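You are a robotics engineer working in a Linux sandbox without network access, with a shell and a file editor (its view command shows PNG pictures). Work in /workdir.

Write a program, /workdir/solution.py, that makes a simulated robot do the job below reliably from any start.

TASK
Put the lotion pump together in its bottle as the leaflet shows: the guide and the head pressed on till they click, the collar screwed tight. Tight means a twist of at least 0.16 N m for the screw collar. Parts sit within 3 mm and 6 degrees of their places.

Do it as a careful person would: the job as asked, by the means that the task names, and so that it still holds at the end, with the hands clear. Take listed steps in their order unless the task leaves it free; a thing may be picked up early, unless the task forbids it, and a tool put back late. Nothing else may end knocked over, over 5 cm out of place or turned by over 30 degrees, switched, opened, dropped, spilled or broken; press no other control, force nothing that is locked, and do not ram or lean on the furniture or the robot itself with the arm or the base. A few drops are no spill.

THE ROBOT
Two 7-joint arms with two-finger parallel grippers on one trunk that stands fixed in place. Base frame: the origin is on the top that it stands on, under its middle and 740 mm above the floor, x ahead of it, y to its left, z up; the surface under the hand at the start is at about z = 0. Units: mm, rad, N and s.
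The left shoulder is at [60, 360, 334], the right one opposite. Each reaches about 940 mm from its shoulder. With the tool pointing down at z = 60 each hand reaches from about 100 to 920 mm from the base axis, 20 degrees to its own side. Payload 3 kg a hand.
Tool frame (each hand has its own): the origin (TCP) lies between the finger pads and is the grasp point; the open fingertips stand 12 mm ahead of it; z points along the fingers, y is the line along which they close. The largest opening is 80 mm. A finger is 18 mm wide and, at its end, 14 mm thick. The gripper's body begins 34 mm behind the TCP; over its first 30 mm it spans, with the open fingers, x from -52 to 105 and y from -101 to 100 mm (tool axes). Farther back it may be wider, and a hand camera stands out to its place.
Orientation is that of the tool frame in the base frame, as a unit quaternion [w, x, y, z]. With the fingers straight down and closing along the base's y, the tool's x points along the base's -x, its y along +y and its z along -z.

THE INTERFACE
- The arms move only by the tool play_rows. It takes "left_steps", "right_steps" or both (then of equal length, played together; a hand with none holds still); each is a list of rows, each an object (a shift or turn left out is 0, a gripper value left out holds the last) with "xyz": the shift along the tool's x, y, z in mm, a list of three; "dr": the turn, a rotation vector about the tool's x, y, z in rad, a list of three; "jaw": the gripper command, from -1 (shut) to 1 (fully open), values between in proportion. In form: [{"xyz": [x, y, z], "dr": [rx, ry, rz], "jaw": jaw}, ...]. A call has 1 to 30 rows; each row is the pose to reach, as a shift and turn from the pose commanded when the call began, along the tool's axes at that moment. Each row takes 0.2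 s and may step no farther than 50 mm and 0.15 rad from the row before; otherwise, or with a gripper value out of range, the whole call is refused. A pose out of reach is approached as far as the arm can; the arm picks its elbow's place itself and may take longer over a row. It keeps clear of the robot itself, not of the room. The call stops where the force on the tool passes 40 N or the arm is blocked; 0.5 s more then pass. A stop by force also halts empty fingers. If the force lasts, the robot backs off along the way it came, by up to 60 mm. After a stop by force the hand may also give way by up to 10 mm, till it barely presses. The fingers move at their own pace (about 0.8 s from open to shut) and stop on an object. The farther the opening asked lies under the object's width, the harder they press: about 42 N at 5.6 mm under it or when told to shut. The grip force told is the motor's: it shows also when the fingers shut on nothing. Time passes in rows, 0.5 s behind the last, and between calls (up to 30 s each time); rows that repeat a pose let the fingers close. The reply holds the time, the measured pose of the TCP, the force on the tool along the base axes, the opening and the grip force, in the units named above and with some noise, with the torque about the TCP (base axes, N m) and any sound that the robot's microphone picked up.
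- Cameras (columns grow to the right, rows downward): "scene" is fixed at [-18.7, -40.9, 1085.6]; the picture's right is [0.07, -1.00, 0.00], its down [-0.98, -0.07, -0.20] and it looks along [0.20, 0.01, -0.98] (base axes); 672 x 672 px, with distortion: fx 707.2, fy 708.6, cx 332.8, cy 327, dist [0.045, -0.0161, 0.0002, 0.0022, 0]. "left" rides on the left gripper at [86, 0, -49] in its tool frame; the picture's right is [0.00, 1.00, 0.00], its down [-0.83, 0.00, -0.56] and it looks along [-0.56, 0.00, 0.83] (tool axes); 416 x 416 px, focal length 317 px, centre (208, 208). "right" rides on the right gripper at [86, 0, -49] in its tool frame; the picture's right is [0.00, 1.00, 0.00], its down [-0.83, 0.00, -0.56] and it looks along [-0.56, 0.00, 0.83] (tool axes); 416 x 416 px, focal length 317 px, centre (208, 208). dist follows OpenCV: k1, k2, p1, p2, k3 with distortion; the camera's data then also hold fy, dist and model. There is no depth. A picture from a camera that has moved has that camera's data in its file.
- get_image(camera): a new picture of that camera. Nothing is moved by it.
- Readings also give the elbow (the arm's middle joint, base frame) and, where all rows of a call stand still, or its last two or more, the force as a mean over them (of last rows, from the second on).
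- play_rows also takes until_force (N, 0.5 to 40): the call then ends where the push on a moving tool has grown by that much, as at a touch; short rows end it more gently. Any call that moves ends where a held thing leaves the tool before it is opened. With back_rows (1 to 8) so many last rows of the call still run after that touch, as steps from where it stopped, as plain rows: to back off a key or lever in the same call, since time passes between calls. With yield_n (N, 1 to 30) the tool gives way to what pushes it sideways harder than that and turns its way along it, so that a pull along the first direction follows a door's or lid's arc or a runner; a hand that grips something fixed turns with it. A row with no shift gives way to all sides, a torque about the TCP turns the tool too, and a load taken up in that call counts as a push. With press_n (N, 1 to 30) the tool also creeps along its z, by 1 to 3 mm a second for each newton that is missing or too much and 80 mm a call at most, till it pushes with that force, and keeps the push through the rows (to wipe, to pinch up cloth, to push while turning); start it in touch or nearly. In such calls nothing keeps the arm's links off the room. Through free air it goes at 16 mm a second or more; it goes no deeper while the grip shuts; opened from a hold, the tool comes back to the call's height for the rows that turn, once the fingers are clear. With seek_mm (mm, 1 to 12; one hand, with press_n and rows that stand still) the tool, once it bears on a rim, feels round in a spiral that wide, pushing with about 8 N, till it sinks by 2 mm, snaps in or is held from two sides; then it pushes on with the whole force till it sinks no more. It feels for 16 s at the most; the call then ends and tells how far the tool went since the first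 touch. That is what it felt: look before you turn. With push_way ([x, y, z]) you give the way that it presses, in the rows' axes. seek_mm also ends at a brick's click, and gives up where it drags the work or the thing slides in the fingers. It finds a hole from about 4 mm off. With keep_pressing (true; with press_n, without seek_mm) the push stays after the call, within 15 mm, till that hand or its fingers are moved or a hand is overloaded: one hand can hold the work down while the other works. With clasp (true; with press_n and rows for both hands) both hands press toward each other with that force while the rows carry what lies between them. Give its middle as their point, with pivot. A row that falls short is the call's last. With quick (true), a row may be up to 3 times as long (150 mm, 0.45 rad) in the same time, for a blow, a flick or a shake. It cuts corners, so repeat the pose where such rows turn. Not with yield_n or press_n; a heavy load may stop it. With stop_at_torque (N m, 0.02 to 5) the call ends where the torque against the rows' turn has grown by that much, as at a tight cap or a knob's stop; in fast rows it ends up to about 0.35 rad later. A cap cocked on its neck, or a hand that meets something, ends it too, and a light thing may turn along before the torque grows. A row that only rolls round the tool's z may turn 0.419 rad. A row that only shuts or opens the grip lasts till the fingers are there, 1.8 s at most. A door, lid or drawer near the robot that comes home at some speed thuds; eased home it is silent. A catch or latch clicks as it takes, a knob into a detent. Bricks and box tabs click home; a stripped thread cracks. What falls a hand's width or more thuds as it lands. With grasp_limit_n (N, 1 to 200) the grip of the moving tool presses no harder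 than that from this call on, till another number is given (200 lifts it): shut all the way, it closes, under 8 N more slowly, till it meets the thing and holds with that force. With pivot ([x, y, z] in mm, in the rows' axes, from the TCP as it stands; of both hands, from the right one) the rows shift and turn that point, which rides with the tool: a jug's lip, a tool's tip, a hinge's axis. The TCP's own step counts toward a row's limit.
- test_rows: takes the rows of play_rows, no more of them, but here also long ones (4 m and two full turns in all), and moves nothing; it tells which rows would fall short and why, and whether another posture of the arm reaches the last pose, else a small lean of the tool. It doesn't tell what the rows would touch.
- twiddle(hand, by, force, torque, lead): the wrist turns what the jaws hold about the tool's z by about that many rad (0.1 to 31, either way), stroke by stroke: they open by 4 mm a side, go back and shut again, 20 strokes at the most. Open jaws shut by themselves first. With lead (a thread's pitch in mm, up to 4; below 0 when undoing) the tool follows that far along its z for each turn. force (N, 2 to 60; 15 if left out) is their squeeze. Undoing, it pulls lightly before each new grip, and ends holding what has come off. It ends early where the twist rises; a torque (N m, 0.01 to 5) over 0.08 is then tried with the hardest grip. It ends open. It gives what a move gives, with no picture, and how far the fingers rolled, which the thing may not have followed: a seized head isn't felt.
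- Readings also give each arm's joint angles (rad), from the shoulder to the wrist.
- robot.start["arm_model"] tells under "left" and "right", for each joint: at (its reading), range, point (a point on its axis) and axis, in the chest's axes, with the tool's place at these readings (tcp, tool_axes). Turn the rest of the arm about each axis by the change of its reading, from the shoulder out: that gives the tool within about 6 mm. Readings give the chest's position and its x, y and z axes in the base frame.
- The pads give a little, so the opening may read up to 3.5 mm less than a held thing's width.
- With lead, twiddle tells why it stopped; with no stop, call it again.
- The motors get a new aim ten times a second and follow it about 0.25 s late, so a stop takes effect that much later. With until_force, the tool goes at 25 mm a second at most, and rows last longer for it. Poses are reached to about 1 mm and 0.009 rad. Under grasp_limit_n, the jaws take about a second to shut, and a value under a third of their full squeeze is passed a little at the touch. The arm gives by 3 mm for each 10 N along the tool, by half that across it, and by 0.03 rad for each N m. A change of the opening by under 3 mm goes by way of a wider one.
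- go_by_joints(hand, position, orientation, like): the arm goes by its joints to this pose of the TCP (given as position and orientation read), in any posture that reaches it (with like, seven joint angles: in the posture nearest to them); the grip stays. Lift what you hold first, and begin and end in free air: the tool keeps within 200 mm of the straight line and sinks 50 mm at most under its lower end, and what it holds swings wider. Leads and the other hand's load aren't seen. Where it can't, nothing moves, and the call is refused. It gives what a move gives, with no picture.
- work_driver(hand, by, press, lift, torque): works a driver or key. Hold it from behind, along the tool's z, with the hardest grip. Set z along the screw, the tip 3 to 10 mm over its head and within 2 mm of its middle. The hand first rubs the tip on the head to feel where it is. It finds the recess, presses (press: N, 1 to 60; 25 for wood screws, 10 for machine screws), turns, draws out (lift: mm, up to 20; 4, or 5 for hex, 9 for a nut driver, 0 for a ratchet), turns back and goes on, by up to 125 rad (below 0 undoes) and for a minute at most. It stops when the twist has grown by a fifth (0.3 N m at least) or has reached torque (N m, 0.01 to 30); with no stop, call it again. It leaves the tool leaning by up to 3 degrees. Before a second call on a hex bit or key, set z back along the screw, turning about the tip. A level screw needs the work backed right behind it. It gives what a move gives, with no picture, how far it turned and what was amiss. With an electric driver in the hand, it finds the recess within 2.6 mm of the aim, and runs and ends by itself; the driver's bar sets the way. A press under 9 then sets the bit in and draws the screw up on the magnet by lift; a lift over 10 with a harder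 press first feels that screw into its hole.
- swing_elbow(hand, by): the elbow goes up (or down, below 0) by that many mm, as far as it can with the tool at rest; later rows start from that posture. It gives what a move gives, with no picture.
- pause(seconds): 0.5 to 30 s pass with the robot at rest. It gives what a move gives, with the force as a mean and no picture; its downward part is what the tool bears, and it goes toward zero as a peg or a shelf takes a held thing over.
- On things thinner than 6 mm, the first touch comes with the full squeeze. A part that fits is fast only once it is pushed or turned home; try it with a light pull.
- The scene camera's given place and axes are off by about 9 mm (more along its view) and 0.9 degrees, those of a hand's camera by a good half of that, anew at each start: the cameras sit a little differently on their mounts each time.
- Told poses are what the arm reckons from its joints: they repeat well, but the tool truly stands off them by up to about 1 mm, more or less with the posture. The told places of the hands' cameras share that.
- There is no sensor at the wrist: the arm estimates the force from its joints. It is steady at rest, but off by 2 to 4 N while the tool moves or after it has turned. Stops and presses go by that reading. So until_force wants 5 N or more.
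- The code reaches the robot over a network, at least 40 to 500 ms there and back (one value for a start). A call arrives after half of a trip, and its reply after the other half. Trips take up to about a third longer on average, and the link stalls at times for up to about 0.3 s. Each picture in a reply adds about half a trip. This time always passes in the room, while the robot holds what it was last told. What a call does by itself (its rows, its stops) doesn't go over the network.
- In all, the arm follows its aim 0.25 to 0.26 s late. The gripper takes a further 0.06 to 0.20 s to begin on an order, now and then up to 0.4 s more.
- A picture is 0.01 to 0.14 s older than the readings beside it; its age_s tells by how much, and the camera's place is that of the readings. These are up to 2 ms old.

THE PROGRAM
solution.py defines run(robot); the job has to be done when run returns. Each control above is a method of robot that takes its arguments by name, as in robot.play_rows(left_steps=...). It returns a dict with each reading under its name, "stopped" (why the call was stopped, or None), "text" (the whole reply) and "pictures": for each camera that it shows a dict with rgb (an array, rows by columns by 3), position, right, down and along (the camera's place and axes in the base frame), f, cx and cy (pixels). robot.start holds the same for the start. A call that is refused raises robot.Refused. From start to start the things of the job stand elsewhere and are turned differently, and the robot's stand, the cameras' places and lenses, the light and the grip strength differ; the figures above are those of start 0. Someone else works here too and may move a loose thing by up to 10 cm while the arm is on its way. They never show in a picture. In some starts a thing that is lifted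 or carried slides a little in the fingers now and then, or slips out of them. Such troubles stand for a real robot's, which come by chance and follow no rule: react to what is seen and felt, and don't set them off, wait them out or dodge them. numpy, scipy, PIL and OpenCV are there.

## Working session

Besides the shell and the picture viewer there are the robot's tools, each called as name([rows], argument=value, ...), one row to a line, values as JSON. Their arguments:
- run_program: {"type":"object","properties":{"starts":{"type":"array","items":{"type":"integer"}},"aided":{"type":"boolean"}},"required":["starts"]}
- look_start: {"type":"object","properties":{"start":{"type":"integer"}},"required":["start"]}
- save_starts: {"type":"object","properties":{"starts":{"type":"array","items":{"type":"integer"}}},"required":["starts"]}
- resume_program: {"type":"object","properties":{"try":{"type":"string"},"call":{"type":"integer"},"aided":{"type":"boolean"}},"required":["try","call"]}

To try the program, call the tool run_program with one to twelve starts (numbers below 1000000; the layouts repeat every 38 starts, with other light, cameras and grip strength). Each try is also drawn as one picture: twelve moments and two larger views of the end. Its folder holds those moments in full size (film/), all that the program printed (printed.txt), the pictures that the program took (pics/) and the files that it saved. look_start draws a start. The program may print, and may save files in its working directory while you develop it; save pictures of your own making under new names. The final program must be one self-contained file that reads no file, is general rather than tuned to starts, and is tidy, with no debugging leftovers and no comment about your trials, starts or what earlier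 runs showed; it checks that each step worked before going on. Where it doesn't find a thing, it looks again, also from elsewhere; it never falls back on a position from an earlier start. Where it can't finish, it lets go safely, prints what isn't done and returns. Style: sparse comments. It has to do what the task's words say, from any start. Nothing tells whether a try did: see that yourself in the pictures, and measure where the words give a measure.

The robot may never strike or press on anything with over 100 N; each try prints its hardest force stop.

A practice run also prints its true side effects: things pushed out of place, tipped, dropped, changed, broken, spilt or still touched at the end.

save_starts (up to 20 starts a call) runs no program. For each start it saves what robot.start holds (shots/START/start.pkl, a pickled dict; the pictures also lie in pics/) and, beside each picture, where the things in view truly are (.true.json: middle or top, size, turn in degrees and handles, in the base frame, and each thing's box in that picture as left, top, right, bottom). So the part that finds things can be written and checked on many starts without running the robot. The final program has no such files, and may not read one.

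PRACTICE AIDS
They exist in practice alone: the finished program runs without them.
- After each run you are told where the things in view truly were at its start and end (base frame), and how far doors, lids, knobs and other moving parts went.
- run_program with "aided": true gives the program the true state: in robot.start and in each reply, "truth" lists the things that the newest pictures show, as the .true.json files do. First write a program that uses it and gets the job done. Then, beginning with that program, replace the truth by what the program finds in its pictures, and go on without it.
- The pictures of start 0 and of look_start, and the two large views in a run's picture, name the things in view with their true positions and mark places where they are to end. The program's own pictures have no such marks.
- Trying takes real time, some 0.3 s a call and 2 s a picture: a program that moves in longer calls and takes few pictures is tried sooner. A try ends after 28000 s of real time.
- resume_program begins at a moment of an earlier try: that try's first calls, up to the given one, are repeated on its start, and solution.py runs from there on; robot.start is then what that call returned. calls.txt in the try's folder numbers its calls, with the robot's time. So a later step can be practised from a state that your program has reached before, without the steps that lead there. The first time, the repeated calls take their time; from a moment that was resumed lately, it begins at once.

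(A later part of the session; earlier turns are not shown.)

View /tmp/a.png

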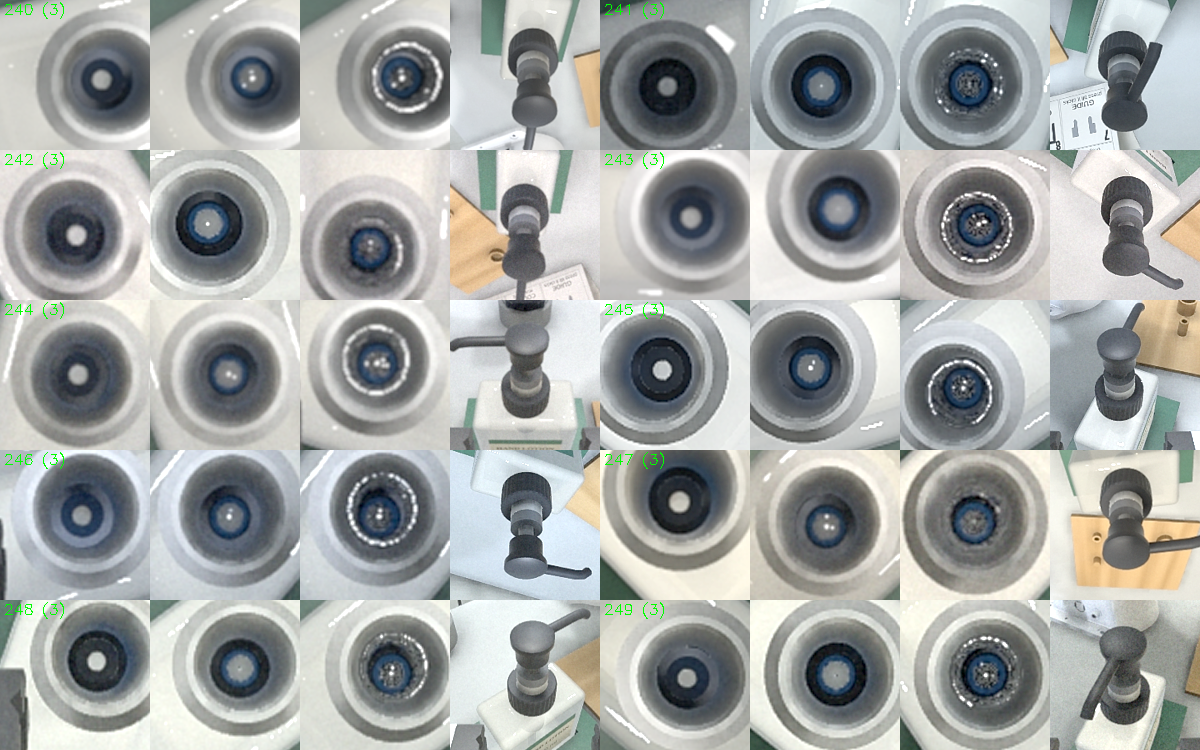

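View /workdir/runs/059_start243/film.png

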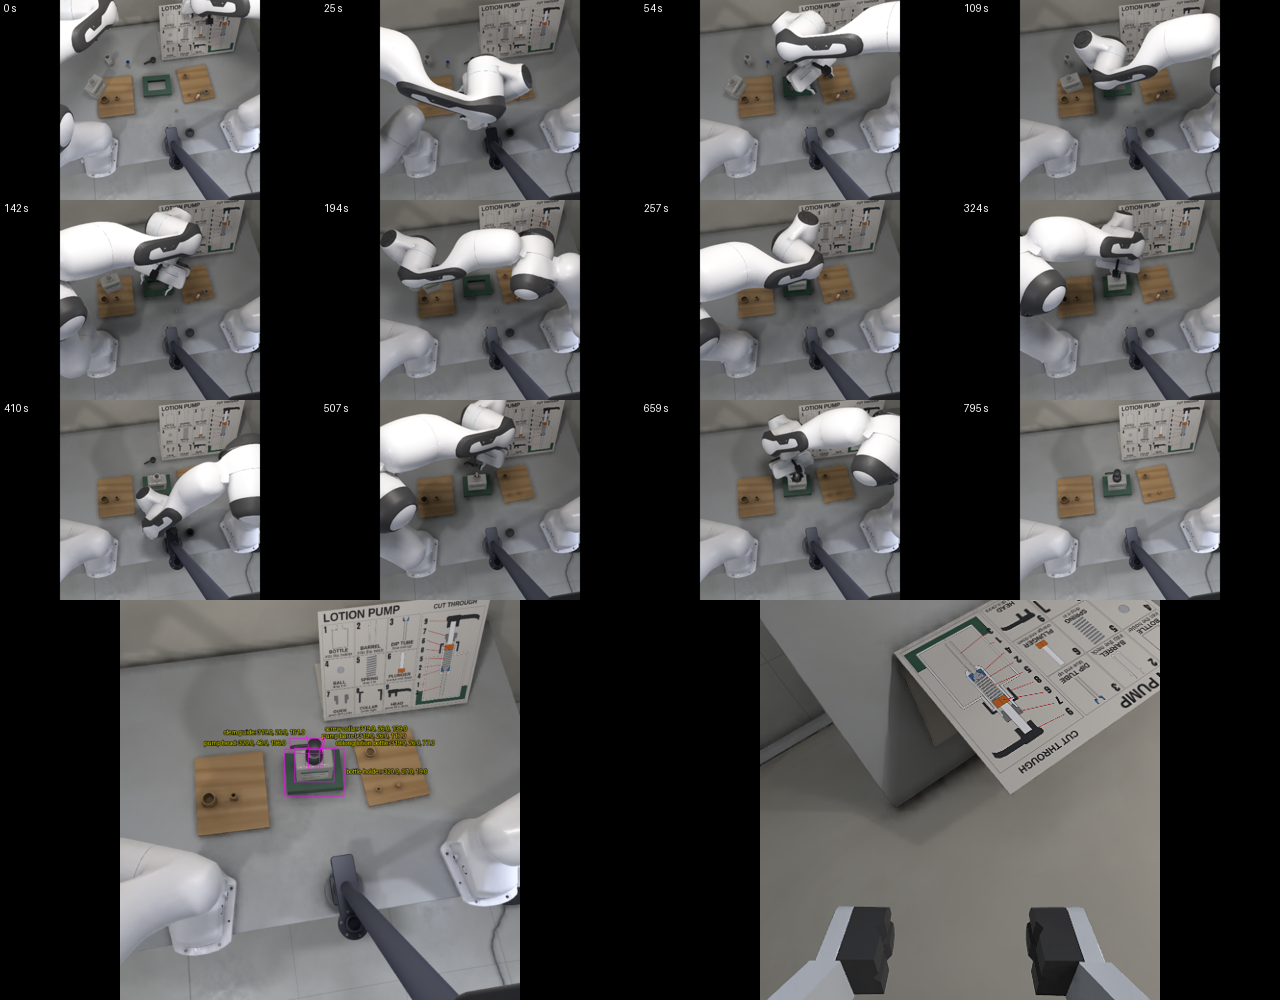

